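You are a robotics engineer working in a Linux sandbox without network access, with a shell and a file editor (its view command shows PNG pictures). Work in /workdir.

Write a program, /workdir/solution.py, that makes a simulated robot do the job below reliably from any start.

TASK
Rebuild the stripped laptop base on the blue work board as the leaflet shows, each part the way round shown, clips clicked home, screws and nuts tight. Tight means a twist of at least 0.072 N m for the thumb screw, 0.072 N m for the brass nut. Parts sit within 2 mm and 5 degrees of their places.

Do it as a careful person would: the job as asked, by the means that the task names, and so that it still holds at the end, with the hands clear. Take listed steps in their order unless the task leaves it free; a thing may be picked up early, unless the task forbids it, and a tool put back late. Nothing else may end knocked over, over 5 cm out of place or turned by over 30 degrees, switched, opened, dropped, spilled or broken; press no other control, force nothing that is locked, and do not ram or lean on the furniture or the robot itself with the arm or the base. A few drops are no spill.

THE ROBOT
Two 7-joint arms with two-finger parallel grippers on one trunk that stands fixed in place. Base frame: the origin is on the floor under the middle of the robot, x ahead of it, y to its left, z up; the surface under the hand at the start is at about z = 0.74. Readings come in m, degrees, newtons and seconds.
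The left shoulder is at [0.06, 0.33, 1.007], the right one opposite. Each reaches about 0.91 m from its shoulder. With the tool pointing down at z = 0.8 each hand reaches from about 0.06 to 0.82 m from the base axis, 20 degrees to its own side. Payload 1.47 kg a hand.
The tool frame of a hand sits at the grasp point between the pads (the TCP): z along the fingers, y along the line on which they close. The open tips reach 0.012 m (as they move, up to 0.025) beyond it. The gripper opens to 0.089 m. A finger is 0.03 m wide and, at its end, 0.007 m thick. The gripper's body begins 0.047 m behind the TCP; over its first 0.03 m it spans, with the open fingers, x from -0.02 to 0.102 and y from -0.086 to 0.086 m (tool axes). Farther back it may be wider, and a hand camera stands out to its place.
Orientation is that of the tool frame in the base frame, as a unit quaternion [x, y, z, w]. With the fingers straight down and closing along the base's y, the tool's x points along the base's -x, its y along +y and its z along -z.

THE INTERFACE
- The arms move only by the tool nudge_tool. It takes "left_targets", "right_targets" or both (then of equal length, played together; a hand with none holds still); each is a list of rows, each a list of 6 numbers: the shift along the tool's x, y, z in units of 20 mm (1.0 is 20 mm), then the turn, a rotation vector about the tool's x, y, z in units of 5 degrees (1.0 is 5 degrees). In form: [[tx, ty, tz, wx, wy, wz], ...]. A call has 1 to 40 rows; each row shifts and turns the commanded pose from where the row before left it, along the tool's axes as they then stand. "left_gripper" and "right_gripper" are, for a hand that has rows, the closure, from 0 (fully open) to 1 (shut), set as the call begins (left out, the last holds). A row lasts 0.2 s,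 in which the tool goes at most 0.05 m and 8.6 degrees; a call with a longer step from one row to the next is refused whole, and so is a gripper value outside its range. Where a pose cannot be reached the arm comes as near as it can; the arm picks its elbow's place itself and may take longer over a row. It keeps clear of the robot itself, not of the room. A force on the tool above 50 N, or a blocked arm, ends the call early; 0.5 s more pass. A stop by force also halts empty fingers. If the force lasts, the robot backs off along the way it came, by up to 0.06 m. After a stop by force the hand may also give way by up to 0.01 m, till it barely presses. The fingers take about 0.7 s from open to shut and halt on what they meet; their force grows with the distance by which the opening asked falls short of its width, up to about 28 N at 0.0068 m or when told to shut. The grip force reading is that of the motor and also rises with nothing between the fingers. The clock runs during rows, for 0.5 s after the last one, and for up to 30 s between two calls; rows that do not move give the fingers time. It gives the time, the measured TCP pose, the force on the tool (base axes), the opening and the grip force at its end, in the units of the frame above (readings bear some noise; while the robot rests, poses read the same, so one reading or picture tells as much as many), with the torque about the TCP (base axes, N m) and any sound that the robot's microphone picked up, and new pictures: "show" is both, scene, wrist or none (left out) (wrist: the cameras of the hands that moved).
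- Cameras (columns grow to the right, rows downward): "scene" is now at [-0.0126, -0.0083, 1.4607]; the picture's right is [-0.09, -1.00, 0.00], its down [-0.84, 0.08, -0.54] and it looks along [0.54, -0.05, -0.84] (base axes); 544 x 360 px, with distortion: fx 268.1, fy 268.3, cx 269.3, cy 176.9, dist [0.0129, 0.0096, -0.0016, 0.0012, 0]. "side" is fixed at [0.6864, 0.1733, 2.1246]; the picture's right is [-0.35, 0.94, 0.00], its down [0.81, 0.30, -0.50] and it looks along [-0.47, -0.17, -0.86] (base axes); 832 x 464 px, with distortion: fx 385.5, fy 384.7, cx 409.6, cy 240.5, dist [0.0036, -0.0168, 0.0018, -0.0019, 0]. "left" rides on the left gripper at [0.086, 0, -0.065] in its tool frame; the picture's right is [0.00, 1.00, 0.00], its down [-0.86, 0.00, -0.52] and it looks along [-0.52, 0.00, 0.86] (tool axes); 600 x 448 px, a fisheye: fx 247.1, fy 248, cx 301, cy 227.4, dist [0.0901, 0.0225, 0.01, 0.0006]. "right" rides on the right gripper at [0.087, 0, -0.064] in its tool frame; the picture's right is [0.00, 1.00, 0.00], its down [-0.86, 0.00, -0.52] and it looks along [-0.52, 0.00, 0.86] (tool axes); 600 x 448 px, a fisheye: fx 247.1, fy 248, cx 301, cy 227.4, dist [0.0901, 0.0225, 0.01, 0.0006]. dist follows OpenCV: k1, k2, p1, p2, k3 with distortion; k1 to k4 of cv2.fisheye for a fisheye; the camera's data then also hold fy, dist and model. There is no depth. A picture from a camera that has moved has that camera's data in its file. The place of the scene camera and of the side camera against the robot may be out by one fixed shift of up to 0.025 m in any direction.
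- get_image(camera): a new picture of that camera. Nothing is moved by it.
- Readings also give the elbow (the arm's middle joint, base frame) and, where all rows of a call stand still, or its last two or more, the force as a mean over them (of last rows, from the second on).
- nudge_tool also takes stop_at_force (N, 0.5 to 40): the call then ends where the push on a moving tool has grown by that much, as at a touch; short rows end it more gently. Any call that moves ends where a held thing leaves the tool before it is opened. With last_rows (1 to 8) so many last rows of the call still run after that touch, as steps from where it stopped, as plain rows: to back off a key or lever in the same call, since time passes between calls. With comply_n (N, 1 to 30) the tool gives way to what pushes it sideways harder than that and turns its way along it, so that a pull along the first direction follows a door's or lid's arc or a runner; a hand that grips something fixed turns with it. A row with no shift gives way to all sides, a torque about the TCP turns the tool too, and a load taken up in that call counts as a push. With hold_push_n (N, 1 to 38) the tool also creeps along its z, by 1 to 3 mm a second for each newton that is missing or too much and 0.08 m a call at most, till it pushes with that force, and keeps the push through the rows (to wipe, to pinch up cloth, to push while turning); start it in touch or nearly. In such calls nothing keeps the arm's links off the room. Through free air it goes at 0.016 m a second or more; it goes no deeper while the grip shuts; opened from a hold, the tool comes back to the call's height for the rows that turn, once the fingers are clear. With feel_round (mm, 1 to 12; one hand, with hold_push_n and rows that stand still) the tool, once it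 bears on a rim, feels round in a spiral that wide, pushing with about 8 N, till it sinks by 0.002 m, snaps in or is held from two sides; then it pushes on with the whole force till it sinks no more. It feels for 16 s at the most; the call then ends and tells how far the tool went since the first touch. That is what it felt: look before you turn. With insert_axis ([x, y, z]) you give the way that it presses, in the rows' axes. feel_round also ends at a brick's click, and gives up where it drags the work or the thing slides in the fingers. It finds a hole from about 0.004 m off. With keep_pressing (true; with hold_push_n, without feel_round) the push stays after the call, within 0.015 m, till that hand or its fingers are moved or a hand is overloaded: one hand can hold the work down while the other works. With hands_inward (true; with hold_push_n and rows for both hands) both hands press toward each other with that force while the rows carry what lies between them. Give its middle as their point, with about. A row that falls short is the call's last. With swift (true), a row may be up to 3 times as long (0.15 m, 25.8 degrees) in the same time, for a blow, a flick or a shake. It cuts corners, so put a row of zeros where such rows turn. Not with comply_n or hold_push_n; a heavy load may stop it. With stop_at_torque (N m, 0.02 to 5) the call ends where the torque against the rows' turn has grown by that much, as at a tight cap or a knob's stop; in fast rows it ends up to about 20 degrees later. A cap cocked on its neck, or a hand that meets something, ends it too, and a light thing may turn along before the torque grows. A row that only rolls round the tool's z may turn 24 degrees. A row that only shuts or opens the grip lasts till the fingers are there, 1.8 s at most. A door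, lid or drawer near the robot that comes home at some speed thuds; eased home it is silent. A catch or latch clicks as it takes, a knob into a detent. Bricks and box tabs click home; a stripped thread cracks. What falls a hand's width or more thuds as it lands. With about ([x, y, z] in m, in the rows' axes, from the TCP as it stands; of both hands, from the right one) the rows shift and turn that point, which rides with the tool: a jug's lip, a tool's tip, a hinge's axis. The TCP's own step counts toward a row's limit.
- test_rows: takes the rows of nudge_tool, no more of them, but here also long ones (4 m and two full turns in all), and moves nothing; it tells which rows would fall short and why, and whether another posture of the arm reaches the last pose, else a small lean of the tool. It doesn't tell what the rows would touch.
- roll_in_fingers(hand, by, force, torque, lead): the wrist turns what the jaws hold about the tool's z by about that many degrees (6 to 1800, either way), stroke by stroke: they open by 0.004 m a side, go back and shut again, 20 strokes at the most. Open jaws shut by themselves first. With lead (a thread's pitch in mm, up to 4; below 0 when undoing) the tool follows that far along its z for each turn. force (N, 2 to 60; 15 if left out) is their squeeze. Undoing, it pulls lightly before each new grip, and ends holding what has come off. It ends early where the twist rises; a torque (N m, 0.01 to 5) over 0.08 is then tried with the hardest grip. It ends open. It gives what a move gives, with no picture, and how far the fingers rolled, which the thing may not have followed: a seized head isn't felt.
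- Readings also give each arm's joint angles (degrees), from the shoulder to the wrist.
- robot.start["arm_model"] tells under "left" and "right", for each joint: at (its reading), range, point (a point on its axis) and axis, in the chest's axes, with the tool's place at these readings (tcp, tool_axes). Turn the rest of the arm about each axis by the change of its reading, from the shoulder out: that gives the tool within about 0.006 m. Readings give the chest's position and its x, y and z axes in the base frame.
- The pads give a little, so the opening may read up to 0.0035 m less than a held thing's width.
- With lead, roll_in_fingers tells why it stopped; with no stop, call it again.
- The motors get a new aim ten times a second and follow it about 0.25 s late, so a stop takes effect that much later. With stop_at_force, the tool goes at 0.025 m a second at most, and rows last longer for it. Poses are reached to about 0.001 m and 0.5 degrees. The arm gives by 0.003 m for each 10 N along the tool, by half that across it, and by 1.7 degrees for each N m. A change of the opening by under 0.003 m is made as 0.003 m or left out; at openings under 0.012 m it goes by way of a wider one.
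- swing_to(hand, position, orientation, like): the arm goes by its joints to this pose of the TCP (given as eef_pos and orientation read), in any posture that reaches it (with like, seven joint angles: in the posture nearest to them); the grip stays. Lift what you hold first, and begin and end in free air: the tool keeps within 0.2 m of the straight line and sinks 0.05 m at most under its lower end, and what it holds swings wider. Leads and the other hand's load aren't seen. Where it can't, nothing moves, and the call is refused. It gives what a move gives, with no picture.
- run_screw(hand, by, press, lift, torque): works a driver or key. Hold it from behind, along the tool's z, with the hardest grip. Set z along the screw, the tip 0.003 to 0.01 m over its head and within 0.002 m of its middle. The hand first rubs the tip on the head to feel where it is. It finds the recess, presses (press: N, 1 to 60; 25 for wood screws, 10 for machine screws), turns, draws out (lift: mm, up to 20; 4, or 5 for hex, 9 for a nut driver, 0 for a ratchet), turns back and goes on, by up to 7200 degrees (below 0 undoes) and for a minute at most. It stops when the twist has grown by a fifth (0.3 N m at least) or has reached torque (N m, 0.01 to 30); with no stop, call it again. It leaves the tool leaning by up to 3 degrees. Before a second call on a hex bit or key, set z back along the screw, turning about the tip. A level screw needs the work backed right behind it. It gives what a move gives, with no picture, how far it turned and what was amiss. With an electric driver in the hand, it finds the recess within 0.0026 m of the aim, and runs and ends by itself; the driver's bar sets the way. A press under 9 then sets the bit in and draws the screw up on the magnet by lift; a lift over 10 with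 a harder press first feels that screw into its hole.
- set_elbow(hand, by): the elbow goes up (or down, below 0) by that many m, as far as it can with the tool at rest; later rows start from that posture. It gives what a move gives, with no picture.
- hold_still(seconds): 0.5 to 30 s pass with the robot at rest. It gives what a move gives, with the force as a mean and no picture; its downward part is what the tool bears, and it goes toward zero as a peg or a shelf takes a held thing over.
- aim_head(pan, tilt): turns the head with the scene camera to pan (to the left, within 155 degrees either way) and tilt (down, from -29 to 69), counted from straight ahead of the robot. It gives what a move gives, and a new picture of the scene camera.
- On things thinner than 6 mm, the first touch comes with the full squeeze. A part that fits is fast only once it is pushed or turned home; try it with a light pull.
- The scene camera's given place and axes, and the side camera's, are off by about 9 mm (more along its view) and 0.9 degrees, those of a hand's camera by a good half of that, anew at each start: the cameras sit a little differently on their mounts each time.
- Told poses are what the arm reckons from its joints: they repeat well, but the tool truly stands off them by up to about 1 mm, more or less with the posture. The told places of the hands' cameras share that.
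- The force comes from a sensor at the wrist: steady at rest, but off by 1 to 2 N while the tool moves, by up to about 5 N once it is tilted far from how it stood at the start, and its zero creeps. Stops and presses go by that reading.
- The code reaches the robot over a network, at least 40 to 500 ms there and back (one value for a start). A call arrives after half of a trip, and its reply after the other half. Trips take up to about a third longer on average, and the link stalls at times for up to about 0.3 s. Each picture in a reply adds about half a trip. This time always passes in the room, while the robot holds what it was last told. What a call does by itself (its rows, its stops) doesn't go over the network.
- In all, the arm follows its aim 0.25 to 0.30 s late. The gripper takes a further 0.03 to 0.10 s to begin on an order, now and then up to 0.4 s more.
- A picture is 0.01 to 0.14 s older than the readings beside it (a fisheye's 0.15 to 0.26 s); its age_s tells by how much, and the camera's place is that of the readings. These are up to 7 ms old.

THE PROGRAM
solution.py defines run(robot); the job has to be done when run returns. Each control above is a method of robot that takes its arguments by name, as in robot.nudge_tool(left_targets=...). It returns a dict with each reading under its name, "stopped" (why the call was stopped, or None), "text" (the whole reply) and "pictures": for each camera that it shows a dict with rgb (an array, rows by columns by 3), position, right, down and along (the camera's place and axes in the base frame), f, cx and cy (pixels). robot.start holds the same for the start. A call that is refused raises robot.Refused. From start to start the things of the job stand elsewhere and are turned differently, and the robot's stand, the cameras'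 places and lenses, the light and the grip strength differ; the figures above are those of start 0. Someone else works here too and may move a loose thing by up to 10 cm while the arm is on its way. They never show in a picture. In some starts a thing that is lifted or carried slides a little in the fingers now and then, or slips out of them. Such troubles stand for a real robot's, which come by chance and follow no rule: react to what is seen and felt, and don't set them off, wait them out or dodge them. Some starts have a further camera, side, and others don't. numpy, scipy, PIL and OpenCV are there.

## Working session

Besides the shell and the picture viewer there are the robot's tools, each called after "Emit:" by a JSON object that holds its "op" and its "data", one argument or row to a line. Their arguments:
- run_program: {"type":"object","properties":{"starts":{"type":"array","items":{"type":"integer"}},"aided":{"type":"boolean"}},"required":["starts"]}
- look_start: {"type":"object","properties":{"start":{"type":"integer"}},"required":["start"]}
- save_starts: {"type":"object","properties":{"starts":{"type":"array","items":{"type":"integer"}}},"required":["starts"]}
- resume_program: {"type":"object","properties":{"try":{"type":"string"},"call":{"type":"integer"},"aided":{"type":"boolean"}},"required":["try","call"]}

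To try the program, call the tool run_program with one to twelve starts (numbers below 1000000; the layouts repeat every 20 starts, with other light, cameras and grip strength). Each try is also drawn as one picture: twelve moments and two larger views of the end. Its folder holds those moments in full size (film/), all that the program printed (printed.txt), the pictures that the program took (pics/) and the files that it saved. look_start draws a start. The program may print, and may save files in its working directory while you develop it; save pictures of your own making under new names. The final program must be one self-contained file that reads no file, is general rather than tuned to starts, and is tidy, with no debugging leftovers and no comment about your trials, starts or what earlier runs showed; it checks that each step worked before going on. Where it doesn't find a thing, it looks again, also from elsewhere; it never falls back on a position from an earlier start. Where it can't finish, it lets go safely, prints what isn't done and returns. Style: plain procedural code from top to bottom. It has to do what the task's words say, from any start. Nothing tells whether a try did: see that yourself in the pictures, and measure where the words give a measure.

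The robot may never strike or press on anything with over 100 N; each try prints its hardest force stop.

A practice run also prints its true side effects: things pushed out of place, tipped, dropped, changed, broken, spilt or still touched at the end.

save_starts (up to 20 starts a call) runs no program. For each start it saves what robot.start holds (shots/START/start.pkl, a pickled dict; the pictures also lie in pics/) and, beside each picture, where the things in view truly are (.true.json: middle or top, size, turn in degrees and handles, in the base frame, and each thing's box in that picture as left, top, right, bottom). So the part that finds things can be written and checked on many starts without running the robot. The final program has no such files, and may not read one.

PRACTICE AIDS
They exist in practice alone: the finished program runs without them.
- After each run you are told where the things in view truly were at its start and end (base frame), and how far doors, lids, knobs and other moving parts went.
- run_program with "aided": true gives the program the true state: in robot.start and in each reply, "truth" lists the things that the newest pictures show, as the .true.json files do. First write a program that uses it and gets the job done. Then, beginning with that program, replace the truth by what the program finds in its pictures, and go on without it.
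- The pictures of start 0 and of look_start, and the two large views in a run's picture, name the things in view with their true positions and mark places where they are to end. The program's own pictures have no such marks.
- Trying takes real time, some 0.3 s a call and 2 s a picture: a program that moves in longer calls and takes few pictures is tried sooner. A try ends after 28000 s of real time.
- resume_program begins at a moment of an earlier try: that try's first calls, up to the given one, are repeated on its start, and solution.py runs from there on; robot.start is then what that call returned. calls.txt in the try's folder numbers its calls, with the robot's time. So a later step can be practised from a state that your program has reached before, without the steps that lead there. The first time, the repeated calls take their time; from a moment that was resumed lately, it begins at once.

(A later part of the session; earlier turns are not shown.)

```bash
cd /workdir/runs; cat 009_start0/log.txt | cut -c1-220; cat 009_start1/log.txt | grep -v found | cut -c1-220
```

```text
   0 p000    0.0 base [474.03 -77.07 749.16] 4.64
  13 p005   28.9 calibrated left [ 90.86   3.2  -65.91] [489.93 -80.74 751.19] 0.68
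  27 p010   56.1 calibrated right [ 76.03  -0.42 -59.62] [489.74 -80.02 750.86] 0.70
  48 p022   79.0 found mainboard [ 557.84 -370.05  761.9 ] 4.87
  48 p022   79.0 found battery [591.65 209.39 747.23] 3.86
  48 p022   79.0 found drive [510.06 134.61 746.71] 5.59
  48 p022   79.0 found fan [ 348.68 -509.09  747.1 ] 2.69
  48 p022   79.0 found heat sink [ 367.87 -305.06  764.51] 4.47
  48 p022   79.0 found foam [351.32 214.47 747.11] 5.61
  48 p022   79.0 found memory [334.7  -64.35 754.83] 5.04
  48 p022   79.0 found memory [334.63  37.74 755.28] 4.64
  48 p022   79.0 found port card [425.06 124.96 755.39] 4.77
  48 p022   79.0 found switch card [417.81 264.72 755.94] 5.46
  48 p022   79.0 found processor [ 334.98 -152.41  755.8 ] 6.50
  48 p022   79.0 found radio card [ 334.88 -218.26  756.06] 4.58
  48 p022   79.0 found cell [341.77 119.93 756.32] 5.76
  48 p022   79.0 found speaker [452.05 356.67 747.27] 4.53
  48 p022   79.0 found speaker [381.96 251.83 747.7 ] 4.52
  48 p022   79.0 found sticker [303.05 301.31 746.1 ] 5.14
  48 p022   79.0 found nut [ 314.29 -292.32  747.85] 5.66
  48 p022   79.0 found nut [ 485.13 -466.21  747.82] 5.43
  48 p022   79.0 found jack [311.64 242.64 747.32] 4.37
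  48 p022   79.0 found screw [487.34 360.26 752.74] 3.69
  48 p022   79.0 found screw [ 323.6  -489.24  754.84] 3.15
  48 p022   79.0 STATE stock real 247
  48 p022   79.0 STEP 0 fan
  52 p023  104.9 examined fan 1 [5.7, 3.6, 3.3, 3.0] [[ 346.   -507.63  748.02] r[ -0.5  -0.8 178. ]]
  52 p023  104.9 plan right (0, 0, 5.7, 90, 56) 65 2.21 [-39.85  57.76  -9.08] [ -0.36  -0.55 -53.2 ]
  54 p024  108.2 examined fan 2 [4.7, 3.1, 2.9, 2.8] [[ 346.15 -507.87  747.28] r[ -0.1  -1.1 178. ]]
  54 p024  108.2 plan right (0, 0, 5.7, 90, 56) 65 1.49 [ 0.29 -0.08 -0.14] [-0.11  0.31  0.05]
  56 p024  111.9 down -0.36 [0.08 0.1  0.36] 64.50 [0.1 0.3 0. ]
  58 p024  114.2 shut [ 0.22 -0.01 -0.16] [ 0.12  0.15 -0.05] 55.90 [ 0.   0.3 -0.1] 27.3
  61 p025  121.5 in hand [ 0.1   0.02 -0.21] [-0.02  0.04  0.08] 0.72 55.90
  61 p025  121.5 host base [-0.26 -0.46 -0.21] [ 0.01 -0.02 -0.05] 0.72
  64 p025  126.1 push 4 [0.3  0.01 1.58] [0.  0.5 0.4] 55.90
  65 p025  128.0 push 12 [0.4  0.11 1.58] [-0.1  0.2  1. ] 55.90
  66 p025  130.2 push 25 [0.6  0.31 1.08] [-9.2 -1.3 19.2] 55.90
  68 p026  132.3 opened [0.6  0.31 1.38] [ 0.   0.1 -0.2] 59.90
  72 p028  135.6 host base [0.58 0.03 0.22] [-0.   -0.04  0.03] 0.73
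  72 p028  135.6 CHECK fan [-0.05 -0.03  1.86] [-0.99 -0.05 -0.12] 0.72
  74 p028  140.4 press 5 [-0.27  0.05  1.32] [0.1 0.3 0.2]
  75 p028  142.5 press 15 [-0.07  0.25  1.32] [-0.7 -0.1  1.3]
  76 p028  145.3 press 35 [0.03 0.35 0.82] [-12.7  -4.5  28.7]
  80 p030  148.7 host base [ 0.14  0.14 -0.26] [-0.01  0.01  0.05] 0.70
  80 p030  148.7 CHECK fan [-0.52  0.1   2.  ] [-1.01 -0.11 -0.42] 0.65
  80 p030  148.7 STATE 0 real 488
  80 p030  148.7 STEP 1 speaker
  85 p031  157.9 examined speaker 1 [4.2, 4.2, 4.1, 2.7] [[381.75 251.83 747.16] r[-0.4 -0.2 -4.7]]
  85 p031  157.9 plan left (0, 0, 8.5, 0, 16) 25 2.72 [-69.49   0.07  -1.33] [-0.01 -0.4  -0.38]
  87 p032  160.2 examined speaker 2 [] []
  89 p033  162.3 examined speaker 1 [] []
  89 p033  162.3 STATE 1 real 520
  89 p033  162.3 STEP 2 speaker
  91 p034  163.8 examined speaker 1 [] []
  93 p035  165.2 examined speaker 1 [] []
  93 p035  165.2 STATE 2 real 528
   0 p000    0.0 base [441.56  19.07 746.65] 4.93
  13 p005   28.9 calibrated left [ 85.65   2.37 -65.19] [440.13  20.01 750.92] 0.71
  27 p010   58.8 calibrated right [ 89.81   0.67 -71.5 ] [439.28  20.05 750.15] 0.70
  48 p022   86.2 STATE stock real 277
  48 p022   86.2 STEP 3 drive
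  52 p023  115.0 examined drive 1 [5.8, 4.5, 3.8] [[460.96 235.09 745.5 ] r[ 1.2 -0.7  0.4]]
  52 p023  115.0 plan left (0, 0, 4.5, 90, 54) 63 0.83 [-72.48   1.46  -9.74] [ 1.07  0.38 -0.31]
  54 p024  117.7 examined drive 2 [5.4, 3.4, 3.1] [[460.89 235.18 745.86] r[ 0.6 -1.3  0.3]]
  54 p024  117.7 plan left (0, 0, 2, 90, 54) 63 0.21 [ 0.4  -0.22 -3.03] [-0.38  0.58  0.11]
  56 p024  122.1 down -0.28 [ 0.36 -0.4   0.28] 62.80 [-0.1 -0.5  0. ]
  60 p024  126.9 shut [0.66 0.8  0.71] [ 0.15 -0.24 -0.1 ] 54.00 [-0.2 -1.   0.9] 27.6
  63 p025  131.2 in hand [-0.52  0.2  -0.89] [ 0.02  0.47 -0.15] 0.65 54.00
  63 p025  131.2 host base [1.1  0.21 0.62] [ 0.06 -0.09 -0.05] 0.61
  68 p025  138.2 push 4 [ 0.58  0.12 -0.12] [-0.1 -0.4  0.1] 54.00
  69 p025  140.1 push 12 [ 0.78 -0.28 -0.32] [-0.8  0.2  1.5] 54.00
  70 p025  142.2 push 25 [ 0.69  0.02 -0.82] [-5.3  3.3 18. ] 54.00
  72 p026  144.8 opened [ 0.48 -0.08 -0.42] [-0.2  0.1  0.2] 58.00
  76 p028  149.3 host base [-0.2   0.01  0.11] [ 0.02 -0.12  0.1 ] 0.65
  76 p028  149.3 CHECK drive [ 0.55 -0.23  0.52] [ 0.94 -0.29  0.28] 0.65
  78 p028  155.1 press 5 [0.35 0.13 1.27] [-0.2 -0.2  0.6]
  79 p028  157.1 press 15 [ 0.55 -0.07  1.27] [-0.7 -0.3  1.7]
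  80 p028  160.4    !! nudge_tool heard: snap
  80 p028  160.4 press 35 [0.65 0.13 0.47] [-0.3 -0.5 -0.3]
  84 p030  164.8 host base [ 0.34 -0.17  0.01] [-0.   -0.07 -0.07] 0.68
  84 p030  164.8 CHECK drive [ 0.56 -0.17 -1.06] [1.02 0.94 0.32] 0.74
  84 p030  164.8 STATE 3 real 522
  84 p030  164.8 STEP 4 switch card
  86 p031  169.2 examined switch card 1 [5.3] [[367.95 365.23 755.38] r[0.8 0.2 0.3]]
  86 p031  169.2 plan left (0, 0, 3.2, 0, 14) 23 0.53 [-70.52  -0.56   1.76] [0.26 0.83 0.71]
  88 p032  171.7 examined switch card 2 [5.2] [[367.93 365.2  755.53] r[-0.  -0.   0.2]]
  88 p032  171.7 plan left (0, 0, 3.2, 0, 14) 23 0.39 [ 0.74 -0.51 -0.21] [-0.45 -0.77 -0.24]
  90 p032  175.8 down -0.39 [-0.07  0.01  0.39] 22.80 [ 0.1 -0.2 -0.1]
  92 p032  178.2 shut [ 0.07  0.19 -0.09] [-0.11  0.04  0.  ] 14.00 [-0.2 -0.2 -0.1] 20.8
  95 p033  182.6 in hand [-0.14  0.08  0.03] [ 0.02  0.13 -0.03] 0.63 14.00
  95 p033  182.6 host base [-0.02 -0.48 -0.15] [ 0.03 -0.01 -0.15] 0.73
  99 p033  189.0 push 4 [-0.22 -0.32  0.46] [-0.1 -0.4  0.3] 14.00
 100 p033  190.9 push 12 [-0.42 -0.22  0.36] [ 0.2 -0.4  0.1] 14.00
 101 p033  193.1 push 25 [-0.52 -0.52  0.26] [-8.1  2.7 18.5] 14.00
 103 p034  195.4 opened [-0.52 -0.62  0.16] [-0.3 -0.6 -0.3] 18.00
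 107 p036  199.7 host base [ 0.12 -0.05  0.02] [ 0.05 -0.04 -0.04] 0.66
 107 p036  199.7 CHECK switch card [ 0.6  -0.08  0.3 ] [-0.23 -0.43  0.14] 0.60
 109 p036  205.7 press 5 [ 0.44 -0.3  -0.14] [ 0.  -0.3  0.3]
 110 p036  207.7 press 15 [ 0.34 -0.5  -0.14] [ 0.  -0.3  1.2]
 111 p036  210.6 press 35 [ 0.94 -0.6  -0.44] [-12.9   5.2  30.4]
 115 p038  215.1 host base [0.61 0.04 0.12] [-0.02 -0.04  0.19] 0.65
 115 p038  215.1 CHECK switch card [-0.15  0.61  0.34] [0.32 0.17 0.06] 0.62
 115 p038  215.1 STATE 4 real 697
 115 p038  215.1 STEP 5 port card
 117 p039  219.5 examined port card 1 [5.2, 3.3, 3.3] [[375.4  224.86 755.52] r[1.1 0.5 0.2]]
 117 p039  219.5 plan left (0, 4, 2.8, 90, 14) 23 0.15 [-71.04   3.27   0.1 ] [-1.08  0.61  0.08]
 119 p040  222.2 examined port card 2 [5.3, 3.0, 3.0] [[375.3  224.9  755.63] r[ 0.5 -0.5  0.2]]
 119 p040  222.2 plan left (0, 4, 2.8, 90, 14) 23 0.09 [1.28 0.11 0.63] [ 0.7  -1.12 -0.17]
 121 p040  226.4 down 0.68 [-0.12  0.17 -0.68] 22.80 [-0.4 -0.4 -0.3]
 125 p040  230.8 shut [ 0.42  0.72 -0.42] [-0.01 -0.02  0.06] 14.00 [ 0.2 -0.1  0.3] 22.0
 128 p041  234.2 in hand [-0.05  0.17 -0.15] [ 0.02 -0.84  0.07] 0.47 14.00
 128 p041  234.2 host base [-0.01  0.05  0.  ] [-0.01  0.01  0.02] 0.66
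 133 p041  241.6 push 4 [-0.17 -0.07  0.53] [-0.3 -0.5  0.7] 14.00
 134 p041  243.4 push 12 [-0.56  0.13  0.63] [0.  0.1 1. ] 14.00
 135 p041  246.1 push 25 [-0.46  0.03  0.33] [-0.1  0.   1.1] 14.00
 137 p042  247.8 opened [ 0.43 -0.17  0.43] [-0.2 -0.3 -0.2] 18.40
 141 p044  252.2 host base [ 0.16  0.45 -0.08] [-0.    0.01 -0.05] 0.61
 141 p044  252.2 CHECK port card [-0.11  0.44  0.5 ] [ 2.72 -0.67  0.28] 0.54
 143 p044  257.5 press 5 [ 0.56 -0.6   7.72] [-0.6 -0.2 -0.3]
 144 p044  259.5 press 15 [ 0.86 -0.8   7.72] [-0.1 -0.4 -0.3]
 145 p044  262.7 press 35 [ 0.86 -0.9   7.62] [-0.8  0.2  1.8]
 149 p046  267.0 host base [ 0.09 -0.08  0.22] [ 0.06 -0.02 -0.02] 0.60
 149 p046  267.0 CHECK port card [ 0.18 -0.2   0.09] [-1.1  -0.26  0.1 ] 0.67
 149 p046  267.0 STATE 5 real 866
```

```bash
cd /workdir; ls dev; wc -l dev/p*.py; cat dev/mk.sh dev/build.sh; cat dev/p1_geom.py dev/p4_robot.py
```

```text
ba.py
ba_left.pkl
ba_right.pkl
base.py
build.sh
cal_005_start0.pkl
cal_006_start0.pkl
col0.pkl
col1.pkl
colstat.py
core.py
cs2.py
data.py
devhead.py
e1.py
found008_0.pkl
found008_2.pkl
found008_3.pkl
found008_4.pkl
found008_5.pkl
found008_9.pkl
gt.py
gt008_0.pkl
gt008_2.pkl
gt008_3.pkl
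gt008_4.pkl
gt008_5.pkl
gt008_9.pkl
mfit.py
mk.sh
mot.py
mounts008.pkl
p1_geom.py
p2_models.py
p2b_colour.py
p2c_tones.py
p3_fit.py
p4_robot.py
p5_look.py
p6_calib.py
p7_plan.py
p8_handle.py
t.py
t1.py
t2.py
t2h.py
tc.py
tf.py
view.py
   81 dev/p1_geom.py
  196 dev/p2_models.py
   31 dev/p2b_colour.py
   31 dev/p2c_tones.py
  152 dev/p3_fit.py
  119 dev/p4_robot.py
  228 dev/p5_look.py
   33 dev/p6_calib.py
  122 dev/p7_plan.py
  293 dev/p8_handle.py
 1286 total
cd /workdir/dev; cat p1_geom.py p2_models.py p2b_colour.py p2c_tones.py p3_fit.py $(ls p[4-9]*.py 2>/dev/null) > core.py
cd /workdir/dev; sh mk.sh; cat core.py devhead.py $1 > ../solution.py; python -c "import ast;ast.parse(open('../solution.py').read())"; python -m pyflakes ../solution.py 2>/dev/null
"""Rebuilds the stripped laptop base, part by part, in the order of the leaflet."""
import itertools
import math

import cv2
import numpy as np
from scipy.optimize import least_squares
from scipy.spatial.transform import Rotation

# Lengths are in mm and angles in degrees; metres appear only in the talk with the robot.
# A pose is a 4 x 4 matrix. A part's own frame has its origin under the part's middle and
# the axes that the laptop base has when the part is fitted: x to the back, y to the left.


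# ---------------------------------------------------------------- poses and cameras

def shift(x=0.0, y=0.0, z=0.0):
    pose = np.eye(4)
    pose[:3, 3] = x, y, z
    return pose


def spin(vector):
    pose = np.eye(4)
    pose[:3, :3] = Rotation.from_rotvec(vector, degrees=True).as_matrix()
    return pose


def turn(axis, angle):
    return spin(np.eye(3)["xyz".index(axis)] * angle)


def inverse(pose):
    return np.linalg.inv(pose)


def carry(pose, points):
    return np.asarray(points, float) @ pose[:3, :3].T + pose[:3, 3]


def unit(vectors):
    return vectors / (np.linalg.norm(vectors, axis=-1, keepdims=True) + 1e-12)


def rotation_of(pose):
    return Rotation.from_matrix(pose[:3, :3]).as_rotvec(degrees=True)


def yaw_of(pose):
    return math.degrees(math.atan2(pose[1, 0] - pose[0, 1], pose[0, 0] + pose[1, 1]))


def tilt_of(pose):
    return math.degrees(math.acos(np.clip(pose[2, 2], -1, 1)))


def wrap(angle, period=360.0):
    return (angle + period / 2) % period - period / 2


def project(view, points):
    """Pixels at which a view shows points that are given in the robot's frame."""
    q = (np.asarray(points, float) - view["pose"][:3, 3]) @ view["pose"][:3, :3]
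    k = view["dist"]
    if view["model"] == "fisheye":
        radius = np.hypot(q[..., 0], q[..., 1]) + 1e-9
        angle = np.arctan2(radius, q[..., 2])
        a2 = angle * angle
        scale = angle * (1 + a2 * (k[0] + a2 * (k[1] + a2 * (k[2] + a2 * k[3])))) / radius
    else:
        depth = np.maximum(q[..., 2], 1e-3)
        r2 = np.minimum((q[..., 0] ** 2 + q[..., 1] ** 2) / depth ** 2, 4.0)
        scale = (1 + r2 * (k[0] + r2 * k[1])) / depth
    return np.stack([q[..., 0] * scale * view["f"] + view["cx"], q[..., 1] * scale * view["fy"] + view["cy"]], -1)


def sample(image, pixels):
    pixels = pixels.astype(np.float32)
    return cv2.remap(image, pixels[..., 0], pixels[..., 1], cv2.INTER_LINEAR, borderMode=cv2.BORDER_REPLICATE)


# ---------------------------------------------------------------- moving the hands

HANDS = ("left", "right")
DOWN = np.diag([-1.0, 1.0, -1.0, 1.0])
FULL_GAP = 88.8
REACH = 712.0
STILL = [0.0] * 6

world = {}


def ask(control, **arguments):
    reply = getattr(world["robot"], control)(**arguments)
    world["readings"].update(reply)
    return reply


def reading(hand, name):
    return np.array(world["readings"][f"{hand}_{name}"], float)


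def tool_pose(hand):
    pose = shift(*1000 * reading(hand, "eef_pos"))
    pose[:3, :3] = Rotation.from_quat(reading(hand, "orientation")).as_matrix()
    return pose


def gap_of(hand):
    return 1000 * float(reading(hand, "finger_gap"))


def tip_length(gap):
    """How far the fingertips reach beyond the tool's point; they swing on an arc as they close."""
    return math.sqrt(54.5 ** 2 - (gap / 2 - 8.5) ** 2) - 29


def fingers(gap, margin=0.0):
    """The two fingers as solids in the tool's frame: pad, backing and link."""
    solids = []
    for half_width, inner, outer, behind, length in ((15, 0, 7, 0, 40), (11, 7, 14, 17, 43), (20, 3, 48, 45, 50)):
        end = tip_length(gap) - behind + margin
        for side in (1, -1):
            y0, y1 = sorted([side * (gap / 2 + inner - margin), side * (gap / 2 + outer + margin)])
            solids.append(box(-half_width - margin, half_width + margin, y0, y1, end - length, end, "black"))
    return solids


def from_shoulder(hand, point):
    """Distance and bearing of a point from a hand's shoulder, seen from above."""
    x, y = np.array(point[:2]) - 1000 * np.array(world["readings"]["arm_model"][hand]["point"][0][:2])
    return math.hypot(x, y), math.degrees(math.atan2(y, x))


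def wrist_angle(hand, pose):
    """The turn of the wrist that a pose needs, from 0 to 360; the wrist cannot pass from one end to the other."""
    return (yaw_of(pose @ DOWN) - from_shoulder(hand, pose[:3, 3])[1]) % 360


def present_wrist_angle(hand):
    joint = reading(hand, "joint angles")[6]
    by_joint = 180 + (joint if hand == "left" else -joint)
    return by_joint + wrap(wrist_angle(hand, tool_pose(hand)) - by_joint)


def upright(hand, point, wrist):
    """The tool pointing down at a point, with the wrist at the given angle."""
    return shift(*point) @ turn("z", wrist + from_shoulder(hand, point)[1]) @ DOWN


def rows_through(hand, stops, stride):
    """Rows that take a hand from where it is through the given poses, turning the way that its wrist allows."""
    poses, wrist, rows = [tool_pose(hand)], present_wrist_angle(hand), []
    for stop in stops:
        start = poses[-1]
        yaws = [yaw_of(pose @ DOWN) for pose in (start, stop)]
        leans = [rotation_of(turn("z", -yaw) @ pose @ DOWN) for yaw, pose in zip(yaws, (start, stop))]
        swing = from_shoulder(hand, stop[:3, 3])[1] - from_shoulder(hand, start[:3, 3])[1]
        twist = wrap(yaws[1] - yaws[0])
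        if abs(wrist + twist - swing - 180) > max(192, abs(wrist - 180) + 8):
            twist -= math.copysign(360, wrist + twist - swing - 180)
        wrist += twist - swing
        way = stop[:3, 3] - start[:3, 3]
        count = math.ceil(max(np.linalg.norm(way) / stride, math.hypot(twist, np.linalg.norm(leans[1] - leans[0])) / 8.2, 1))
        for share in np.arange(1, count + 1) / count:
            poses.append(shift(*start[:3, 3] + share * way) @ turn("z", yaws[0] + share * twist)
                         @ spin(leans[0] + share * (leans[1] - leans[0])) @ DOWN)
    for before, after in zip(poses, poses[1:]):
        step = inverse(before) @ after
        rows.append(np.r_[step[:3, 3] / 20, rotation_of(step) / 5].tolist())
    return rows


def closure(gap):
    return float(np.clip(1 - gap / FULL_GAP, 0, 1))


def move(paths, gaps=None, stride=45.0, rest=0, **options):
    """Takes each hand through its list of poses, then rests for some rows. Returns the last reply."""
    rows = {hand: rows_through(hand, stops, stride) for hand, stops in paths.items()}
    count = max(len(r) for r in rows.values()) + rest
    options.update({f"{hand}_gripper": closure(gap) for hand, gap in (gaps or {}).items()})
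    for first in range(0, count, 40):
        reply = ask("nudge_tool", **{f"{hand}_targets": (r + [STILL] * count)[first:min(first + 40, count)] for hand, r in rows.items()}, **options)
        if reply["stopped"]:
            break
    return reply


def set_gap(hand, gap):
    return ask("nudge_tool", **{f"{hand}_targets": [STILL], f"{hand}_gripper": closure(gap)})


def ease_posture(hand, pose):
    """Goes to a pose in free air with the elbow above the line from shoulder to hand."""
    side = 1 if hand == "left" else -1
    like = [-side * from_shoulder(hand, pose[:3, 3])[1], 5, 0, 110, 0, 65, side * (wrist_angle(hand, pose) - 180)]
    ask("swing_to", hand=hand, position=(pose[:3, 3] / 1000).tolist(), orientation=Rotation.from_matrix(pose[:3, :3]).as_quat().tolist(), like=like)
```

```bash
cd /workdir; cat dev/p7_plan.py dev/p8_handle.py
```

```text
# ---------------------------------------------------------------- what goes where, and how it is held

# Each part, what it is fitted to, its place there, and how high the guides or pegs stand above its seat.
STEPS = [
    ("fan", "base", (68, -104, 0), 11.4),
    ("speaker", "base", (-90, 100, 0), 9),
    ("speaker", "base", (-90, -100, 0), 9),
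    ("drive", "base", (-22, 80, 1.6), 4),
    ("switch card", "base", (35, 85, 4.4), 6),
    ("port card", "base", (-25, 134, 4.4), 6),
    ("jack", "base", (36.3, 138.5, 0), 4.5),
    ("mainboard", "base", (-18, -58, 7), 8),
    ("screw", "mainboard", (-46, 80, 1.6), 5),
    ("screw", "mainboard", (46, -8, 1.6), 5),
    ("processor", "mainboard", (10, -34, 4.6), 3),
    ("heat sink", "mainboard", (10, -34, 7), 12),
    ("nut", "mainboard", (10, -6, 9), 8),
    ("nut", "mainboard", (10, -62, 9), 8),
    ("memory", "mainboard", (24, 38, 4.6), 2),
    ("memory", "mainboard", (-28, 38, 4.6), 2),
    ("cell", "mainboard", (-32, -59, 3.6), 2),
    ("radio card", "mainboard", (-34, -26, 4.6), 2),
    ("battery", "base", (76, 34, 0), 7),
]

# Grips in the part's frame, the best first: x, y and height of the fingertips, bearing of the closing line, width.
GRIPS = {
    "fan": [(0, 0, 5.7, 90, 56), (0, 0, 7.2, 90, 56)],
    "speaker": [(0, y, z, 0, 16) for z in (5.5, 8.5) for y in (0, 7, -7)] + [(0, 0, 9.7, 90, 48)],
    "drive": [(0, 0, 2, 90, 54), (0, 0, 4.5, 90, 54)],
    "switch card": [(0, 0, 3.2, 0, 14)],
    "port card": [(0, 4, 2.8, 90, 14)],
    "jack": [(-4, 0, 6, 90, 16), (0, -7, 7.4, 0, 14), (-9, 0, 6, 90, 16)],
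    "mainboard": [(-24, 28, 2.1, 0, 30)],
    "processor": [(0, 0, 0.2, 0, 35)],
    "heat sink": [(2, 0, 2.5, 90, 5.4)],
    "nut": [(0, 0, 4, angle, 12.4) for angle in range(0, 180, 30)],
    "memory": [(0, 0, 0.8, 0, 30)],
    "cell": [(0, 0, 1.5, angle, 20) for angle in (0, 90)],
    "radio card": [(0, 0, 0, 90, 30)],
    "battery": [(0, 0, 9, 0, 47), (0, 30, 9, 0, 47)],
}

# How far above the board each part is likely to lie.
RESTS = {"mainboard": 14, "memory": 8, "port card": 8, "switch card": 8, "processor": 8, "radio card": 8, "cell": 8}


def level_of_board():
    return world["base"]["pose"][2, 3] - 3


def heights_under(points, without=None):
    """The top of whatever stands under each point."""
    tops = np.full(len(points), level_of_board() - 8)
    eye = points.mean(0) + [0, 0, 1e5]
    for thing in [{"name": "board", "pose": world["base"]["pose"]}] + world["things"]:
        if thing is not without:
            back = inverse(thing["pose"])
            shares = cast(thing.get("solids") or SHAPES[thing["name"]], carry(back, eye), carry(back, points))[1]
            hit = np.isfinite(shares)
            tops[hit] = np.maximum(tops[hit], eye[2] + shares[hit] * (points[hit, 2] - eye[2]))
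    return tops


def finger_points(width, gap, margin):
    """Points on the space that the fingertips sweep as they close from a gap to a width, in the tool's frame."""
    xs = np.linspace(-15 - margin, 15 + margin, 13)
    ys = np.linspace(width / 2 + 1, gap / 2 + 7 + margin, 6)
    tip = tip_length(width)
    points = [(x, y, tip) for x in xs for y in ys] + [(x, y, tip - back) for x in xs[[0, -1]] for y in ys for back in (5, 10, 20, 30)]
    return np.array([(x, side * y, z) for x, y, z in points for side in (1, -1)])


def crowding(tool, width, gap, without):
    """A cost for fingers that would come down on or close to something."""
    cost = 0.0
    for margin, above, weight in ((0.5, 0.2, 30), (2.5, 0.2, 2)):
        points = carry(tool, finger_points(width, gap, margin))
        depths = heights_under(points, without) + above - points[:, 2]
        cost += weight * (np.clip(depths.max(), 0, 1) + np.mean(np.clip(depths, 0, 4)))
    return cost


def strain(hand, tool):
    """A cost for a pose at or beyond the limits of an arm."""
    distance = from_shoulder(hand, tool[:3, 3] - 150 * tool[:3, 2] * [1, 1, 0])[0]
    return 2 * max(distance - REACH, 0) + 0.02 * max(distance - 600, 0) + 5 * max(abs(wrist_angle(hand, tool) - 180) - 168, 0)


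def grip_pose(grip, flip):
    """The tool's pose in the frame of the part that it holds."""
    x, y, tip, bearing, width = grip
    return shift(x, y, tip + tip_length(width - 1)) @ turn("z", bearing + 90 + flip) @ DOWN


def plan_grasp(thing, seat, hands):
    """The best way to take a thing so that the same hand can put it on its seat."""
    name, plans = thing["name"], []
    for hand, (rank, grip), flip in itertools.product(hands, enumerate(GRIPS[name]), (0, 180)):
        held = grip_pose(grip, flip)
        tool = thing["pose"] @ held
        turns = {"speaker": (0, 180), "nut": range(0, 360, 30)}.get(name, (0,))
        ends = [seat @ turn("z", angle) for angle in turns]
        twists = [abs(wrist_angle(hand, end @ held) - wrist_angle(hand, tool)) for end in ends]
        cost, end = min(((strain(hand, end @ held) + twist / 90, end) for end, twist in zip(ends, twists)), key=lambda c: c[0])
        cost += strain(hand, tool) + 0.6 * rank * (name != "nut") + abs(wrist_angle(hand, tool) - present_wrist_angle(hand)) / 90
        plans.append({"hand": hand, "grip": grip, "held": held, "tool": tool, "seat": inverse(seat) @ end, "width": grip[4], "cost": cost})
    return least_crowded(plans, thing)


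def least_crowded(plans, thing):
    best = {"cost": np.inf}
    for plan in sorted(plans, key=lambda plan: plan["cost"]):
        for play, extra in ((9, 0), (6, 0.7), (3.5, 2.5)):
            if plan["cost"] + extra < best["cost"]:
                gap = min(plan["width"] + play, FULL_GAP)
                cost = plan["cost"] + extra + crowding(plan["tool"], plan["width"], gap, thing)
                if cost < best["cost"]:
                    best = {**plan, "cost": cost, "gap": gap}
    return best


# ---------------------------------------------------------------- getting about

def side_of(hand):
    return 1 if hand == "left" else -1


def on_base(x, y, z):
    return carry(world["base"]["pose"], [x, y, z])


def within_reach(hand, pose):
    """The pose, drawn back to where the arm reaches with ease and keeps off the leaflet."""
    pose = pose.copy()
    pose[0, 3] = min(pose[0, 3], on_base(110, 0, 0)[0])
    distance, bearing = from_shoulder(hand, pose[:3, 3])
    pose[:2, 3] -= max(distance - 690, 0) * turn("z", bearing)[:2, 0]
    return pose


def overlooking(hand, point, height, wrist=None):
    """A pose from which the hand's camera sees the surroundings of a point."""
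    wrist = 180 - 140 * side_of(hand) if wrist is None else wrist
    return within_reach(hand, upright(hand, [*point[:2], level_of_board() + height], wrist) @ shift(-40, 0, 0))


def raised(pose):
    return shift(0, 0, max(level_of_board() + 90 - pose[2, 3], 0)) @ pose


def travel(hand, pose, gap=None, rest=2):
    """Goes up, across and down to a pose."""
    now = tool_pose(hand)
    far = math.dist(now[:2, 3], pose[:2, 3]) > 15 or np.linalg.norm(rotation_of(inverse(now) @ pose)) > 15
    stops = [raised(now), raised(pose)] if far else []
    stops = [stop for stop, end in zip(stops, (now, pose)) if stop[2, 3] > end[2, 3] + 1]
    return move({hand: stops + [pose]}, None if gap is None else {hand: gap}, rest=rest)


def park(hand):
    pose = overlooking(hand, on_base(-150, 400 * side_of(hand), 0), 170, float(np.clip(present_wrist_angle(hand), 40, 320)))
    if math.dist(tool_pose(hand)[:3, 3], pose[:3, 3]) > 60:
        travel(hand, pose, rest=0)


def take_turn(hand):
    """Clears the way for a hand, and brings its elbow back if that has swung out."""
    park(HANDS[1 - HANDS.index(hand)])
    if abs(reading(hand, "joint angles")[2]) > 55:
        move({hand: [shift(0, 0, 60) @ raised(tool_pose(hand))]})
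        ease_posture(hand, upright(hand, tool_pose(hand)[:3, 3], float(np.clip(present_wrist_angle(hand), 20, 340))))


def settle(hand, pose, tolerance=0.3):
    """Corrects what the joints' friction has left of a move."""
    for _ in range(3):
        if math.dist(tool_pose(hand)[:3, 3], pose[:3, 3]) > tolerance:
            move({hand: [pose]})


def advance(hand, pose, force, stride=2.0):
    """Goes toward a pose till it meets a force. Returns how far short of the pose it ended."""
    move({hand: [pose]}, stride=stride, stop_at_force=force)
    return float((pose[:3, 3] - tool_pose(hand)[:3, 3]) @ pose[:3, 2])


def withdraw(hand, distance):
    now = tool_pose(hand)
    move({hand: [now @ shift(0, 0, -distance)]}, stride=8, rest=1)


# ---------------------------------------------------------------- learning where everything is

def find_base(views):
    sightings = [s for view in views for s in find("base", [view], (500, 0), (250, 400), 745, 3)]
    return max(sightings, key=lambda s: s["rating"] + 0.0, default=None)


def calibrate(hand):
    """Looks at the bare base from many sides and touches its floor, to learn how the hand's camera sits."""
    side, views = side_of(hand), []
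    for x, y in ((-150, 70 * side), (-20, 0)):
        move({hand: [overlooking(hand, on_base(x, y, 0), 145)]}, rest=2)
        views.append(look(hand))
    base = fit(SHAPES["base"], find("base", views[-1:], on_base(0, 0, 0)[:2], (30, 30), level_of_board(), 1)[0]["pose"], views, [9, 9, 9, 0.1, 0.1, 2], (12, 6, 3, 2))[0]
    for wrist in (140, 55, -30):
        move({hand: [upright(hand, carry(base, [-20, -55, 60]), 180 - side * wrist)]}, {hand: 0}, rest=2)
        views.append(look(hand))
    mount, base, agreement = solve_mount(views, base)
    pose = tool_pose(hand)
    pose[:2, 3] = carry(base, [-20, -55, 0])[:2]
    advance(hand, pose @ shift(0, 0, 60), 4)
    rise = tool_pose(hand)[2, 3] - tip_length(0) + 0.3 - carry(base, [-20, -55, 0])[2]
    world["mounts"][hand] = shift(0, 0, -rise) @ mount
    world["base"]["pose"] = shift(0, 0, rise) @ base
    note("calibrated", hand, world["mounts"][hand][:3, 3], world["base"]["pose"][:3, 3], agreement)
    withdraw(hand, 30)
    park(hand)
    set_gap(hand, FULL_GAP)
    return views


def survey():
    """Pictures of both ends of the board, taken with both hands at once."""
    views = []
    for x, y in ((-160, 240), (-50, 240), (50, 240), (50, 400), (-50, 400), (-160, 400)):
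        move({hand: [overlooking(hand, on_base(x, y * side_of(hand), 0), 145)] for hand in HANDS}, dict.fromkeys(HANDS, FULL_GAP), rest=1)
        views += [look(hand) for hand in HANDS]
    return views


def search_board(name, views, count):
    """Adds the likeliest things of a kind on or beside the board to what is known."""
    sightings = find(name, views, on_base(-45, 0, 0)[:2], (185, 470), level_of_board() + RESTS.get(name, 0), 2 + 3 * count)
    for _ in range(count):
        best = max(sightings, key=lambda sighting: sighting["rating"], default=None)
        if best and best["rating"] > 1.5:
            world["things"].append(best)
            note("found", name, best["pose"][:3, 3], best["rating"])
            explain(name, best["pose"], views, 300)
            for sighting in sightings:
                if math.dist(middle_of(name, sighting["pose"]), middle_of(name, best["pose"])) < 3 * SHAPES[name][0]["radius"]:
                    sighting["rating"] = -9 if sighting is not best and suitability(name, sighting["pose"], best_views(name, sighting["pose"], views, 3)) < 0.3 else sighting["rating"]
            sightings = [s for s in sightings if s is not best]


def take_stock():
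    start = world["robot"].start["pictures"]
    world["base"] = find_base([make_view(camera, start[camera]) for camera in HANDS])
    world["things"] = [world["base"]]
    world["base"]["pose"] = shift(*world["base"]["pose"][:3, 3]) @ turn("z", yaw_of(world["base"]["pose"]))
    note("base", world["base"]["pose"][:3, 3], world["base"]["rating"])
    for hand in HANDS:
        ease_posture(hand, overlooking(hand, on_base(-160, 400 * side_of(hand), 0), 200))
    views = [view for hand in HANDS for view in calibrate(hand)[:2]]
    views = [remounted(view, world["mounts"][view["camera"]]) for view in views] + survey()
    for view in views:
        view.pop("usual", None)
    explain("base", world["base"]["pose"], views, 3000)
    for name in ("mainboard", "battery", "drive", "fan", "heat sink", "foam", "memory", "port card", "switch card",
                 "processor", "radio card", "cell", "speaker", "sticker", "nut", "jack", "screw"):
        search_board(name, views, max(1, sum(step[0] == name for step in STEPS)))


# ---------------------------------------------------------------- taking and putting

def look_past(hand, thing):
    """A picture in which the known things near this one are accounted for."""
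    view = look(hand)
    for other in world["things"]:
        if other is not thing and other["name"] in SHAPES and math.dist(other["pose"][:2, 3], thing["pose"][:2, 3]) < 60 + SHAPES[other["name"]][0]["radius"]:
            explain(other["name"], other["pose"], [view])
    return view


def above(hand, thing, tool):
    """A pose with the camera close over a thing, and the wrist turned as for the given pose of the tool."""
    point = middle_of(thing["name"], thing["pose"])
    height = max(corners_of(SHAPES[thing["name"]], thing["pose"])[:, 2].max(), level_of_board() + 15) + 42
    pose = shift(*point[:2], height) @ turn("z", yaw_of(tool @ DOWN)) @ DOWN
    pose = within_reach(hand, pose @ shift(-70, 0, 0))
    pose[2, 3] = max(pose[2, 3], heights_under(carry(pose, finger_points(0, FULL_GAP, 8))).max() + 35)
    return pose


def approach(thing, planner):
    """Looks closely at a thing till a hand stands right over it, ready to take it. Returns the plan, or None."""
    name, plan = thing["name"], planner(thing, HANDS)
    hand = plan["hand"]
    take_turn(hand)
    travel(hand, above(hand, thing, plan["tool"]), FULL_GAP)
    views = [look_past(hand, thing)]
    for _ in range(5):
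        sightings = examine(name, views[-4:], middle_of(name, thing["pose"]))
        note("examined", name, len(views), [round(s["rating"], 1) for s in sightings[:4]], sightings and sightings[0]["pose"])
        if not sightings or sightings[0]["rating"] < 2 or suitability(name, sightings[0]["pose"], views[-1:]) < 0:
            return None
        thing["pose"] = sightings[0]["pose"]
        plan = planner(thing, [hand])
        ready = plan["tool"] @ shift(0, 0, -22)
        off = inverse(ready) @ tool_pose(hand)
        note("plan", plan["hand"], plan["grip"], plan["gap"], plan["cost"], off[:3, 3], rotation_of(off))
        if np.linalg.norm(off[:3, 3]) < 8 and np.linalg.norm(rotation_of(off)) < 12:
            move({hand: [ready @ shift(0, 0, 4)]}, {hand: plan["gap"]}, stride=4, rest=2)
            return plan
        travel(hand, ready, min(plan["gap"] + 25, FULL_GAP))
        views.append(look_past(hand, thing))
    return None


def holds(hand, width):
    return max(width - 4.5, 0.8) < gap_of(hand) < width + 2


def take(thing, plan):
    """Closes the hand on a thing. Returns the thing's pose in the tool's frame, or None."""
    hand = plan["hand"]
    short = advance(hand, plan["tool"], 4, 4)
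    note("down", short, (inverse(plan["tool"]) @ tool_pose(hand))[:3, 3], gap_of(hand), reading(hand, "force"))
    if not world["readings"]["stopped"]:
        settle(hand, plan["tool"])
    if short < 1.5:
        set_gap(hand, max(plan["width"] - 8, 0))
        error = inverse(tool_pose(hand)) @ plan["tool"]
        note("shut", error[:3, 3], rotation_of(error), gap_of(hand), reading(hand, "force"), reading(hand, "grasp_force"))
        if holds(hand, plan["width"]):
            return shift(error[0, 3], 0, error[2, 3]) @ turn("y", rotation_of(error)[1]) @ inverse(plan["held"])
        set_gap(hand, plan["gap"])
    withdraw(hand, 30)
    return None


def blockers_for(host):
    return [(SHAPES[t["name"]], t["pose"]) for t in world["things"] if t.get("fitted") and t is not host]


def host_of(step):
    return next(thing for thing in world["things"] if thing["name"] == step[1])


def seat_of(step):
    return host_of(step)["pose"] @ shift(*step[2])


def refit_host(step, views, extra=()):
    host = host_of(step)
    pose, agreement = fit(SHAPES[host["name"]], host["pose"], views, [2, 2, 0.4, 0.1, 0.1, 0.6], (6, 3, 2, 1.5), blockers=blockers_for(host) + list(extra))
    note("host", host["name"], (pose @ shift(*step[2]))[:3, 3] - seat_of(step)[:3, 3], rotation_of(inverse(host["pose"]) @ pose), agreement)
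    if agreement > 0.3:
        change = pose @ inverse(host["pose"])
        for thing in world["things"]:
            if thing.get("fitted") or thing is world["base"]:
                thing["pose"] = change @ thing["pose"]


def put(thing, step, plan, held):
    name, hand, entry = thing["name"], plan["hand"], step[3]
    goal = lambda height: shift(0, 0, height) @ seat_of(step) @ plan["seat"] @ inverse(held)
    withdraw(hand, 12)
    travel(hand, goal(entry + 8))
    view = look(hand)
    seen, agreement = fit(SHAPES[name], view["tool"] @ held, [view], [2, 0.5, 0.5, 0.5, 2, 0.5], (6, 3, 2, 1.5), view["tool"])
    error = inverse(view["tool"]) @ seen
    note("in hand", (error - held)[:3, 3], rotation_of(error @ inverse(held)), agreement, gap_of(hand))
    refit_host(step, [view], [(SHAPES[name], seen)])
    move({hand: [goal(entry + 2)]}, stride=4)
    settle(hand, goal(entry + 2))
    for force in (4, 12, 25):
        advance(hand, goal(-9), force, 1.5)
        note("push", force, (inverse(goal(0) @ DOWN) @ tool_pose(hand))[:3, 3], reading(hand, "force"), gap_of(hand))
    look(hand)
    set_gap(hand, plan["width"] + 4)
    note("opened", (inverse(goal(0) @ DOWN) @ tool_pose(hand))[:3, 3], reading(hand, "force"), gap_of(hand))
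    withdraw(hand, 25)
    thing.update(pose=seat_of(step) @ plan["seat"], fitted=True)
    check(thing, step, hand, plan)
    spot = shift(*PRESS.get(name, (0, 0)))
    top = heights_under(carry(thing["pose"] @ spot, [[0, 0, 0], [2, 2, 0], [-2, -2, 0]])).max()
    pose = shift(*(thing["pose"] @ spot)[:2, 3], top + tip_length(0)) @ turn("z", yaw_of(tool_pose(hand) @ DOWN)) @ DOWN
    move({hand: [shift(0, 0, 15) @ pose]}, {hand: 0}, rest=4)
    for force in (5, 15, 35):
        advance(hand, shift(0, 0, -14) @ pose, force, 1.5)
        note("press", force, (tool_pose(hand) - pose)[:3, 3], reading(hand, "force"))
    withdraw(hand, 25)
    check(thing, step, hand, plan)


PRESS = {"mainboard": (10, -34), "fan": (0, 0)}


def check(thing, step, hand, plan):
    name = thing["name"]
    views = [look(hand)]
    travel(hand, above(hand, thing, tool_pose(hand)), FULL_GAP)
    views.append(look(hand))
    refit_host(step, views)
    seen, agreement = fit(SHAPES[name], thing["pose"], views, [3, 3, 3, 4, 4, 4], (8, 4, 2, 1.5))
    error = inverse(seat_of(step) @ plan["seat"]) @ seen
    note("CHECK", name, error[:3, 3], rotation_of(error), agreement)


def do_step(step):
    name = step[0]
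    things = [t for t in world["things"] if t["name"] == name and not t.get("fitted")]
    if not things:
        return False
    thing = min(things, key=lambda t: math.dist(t["pose"][:2, 3], seat_of(step)[:2, 3]))
    for _ in range(2):
        plan = approach(thing, lambda thing, hands: plan_grasp(thing, seat_of(step), hands))
        held = take(thing, plan) if plan else None
        if held is not None:
            put(thing, step, plan, held)
            return True
    return False
```

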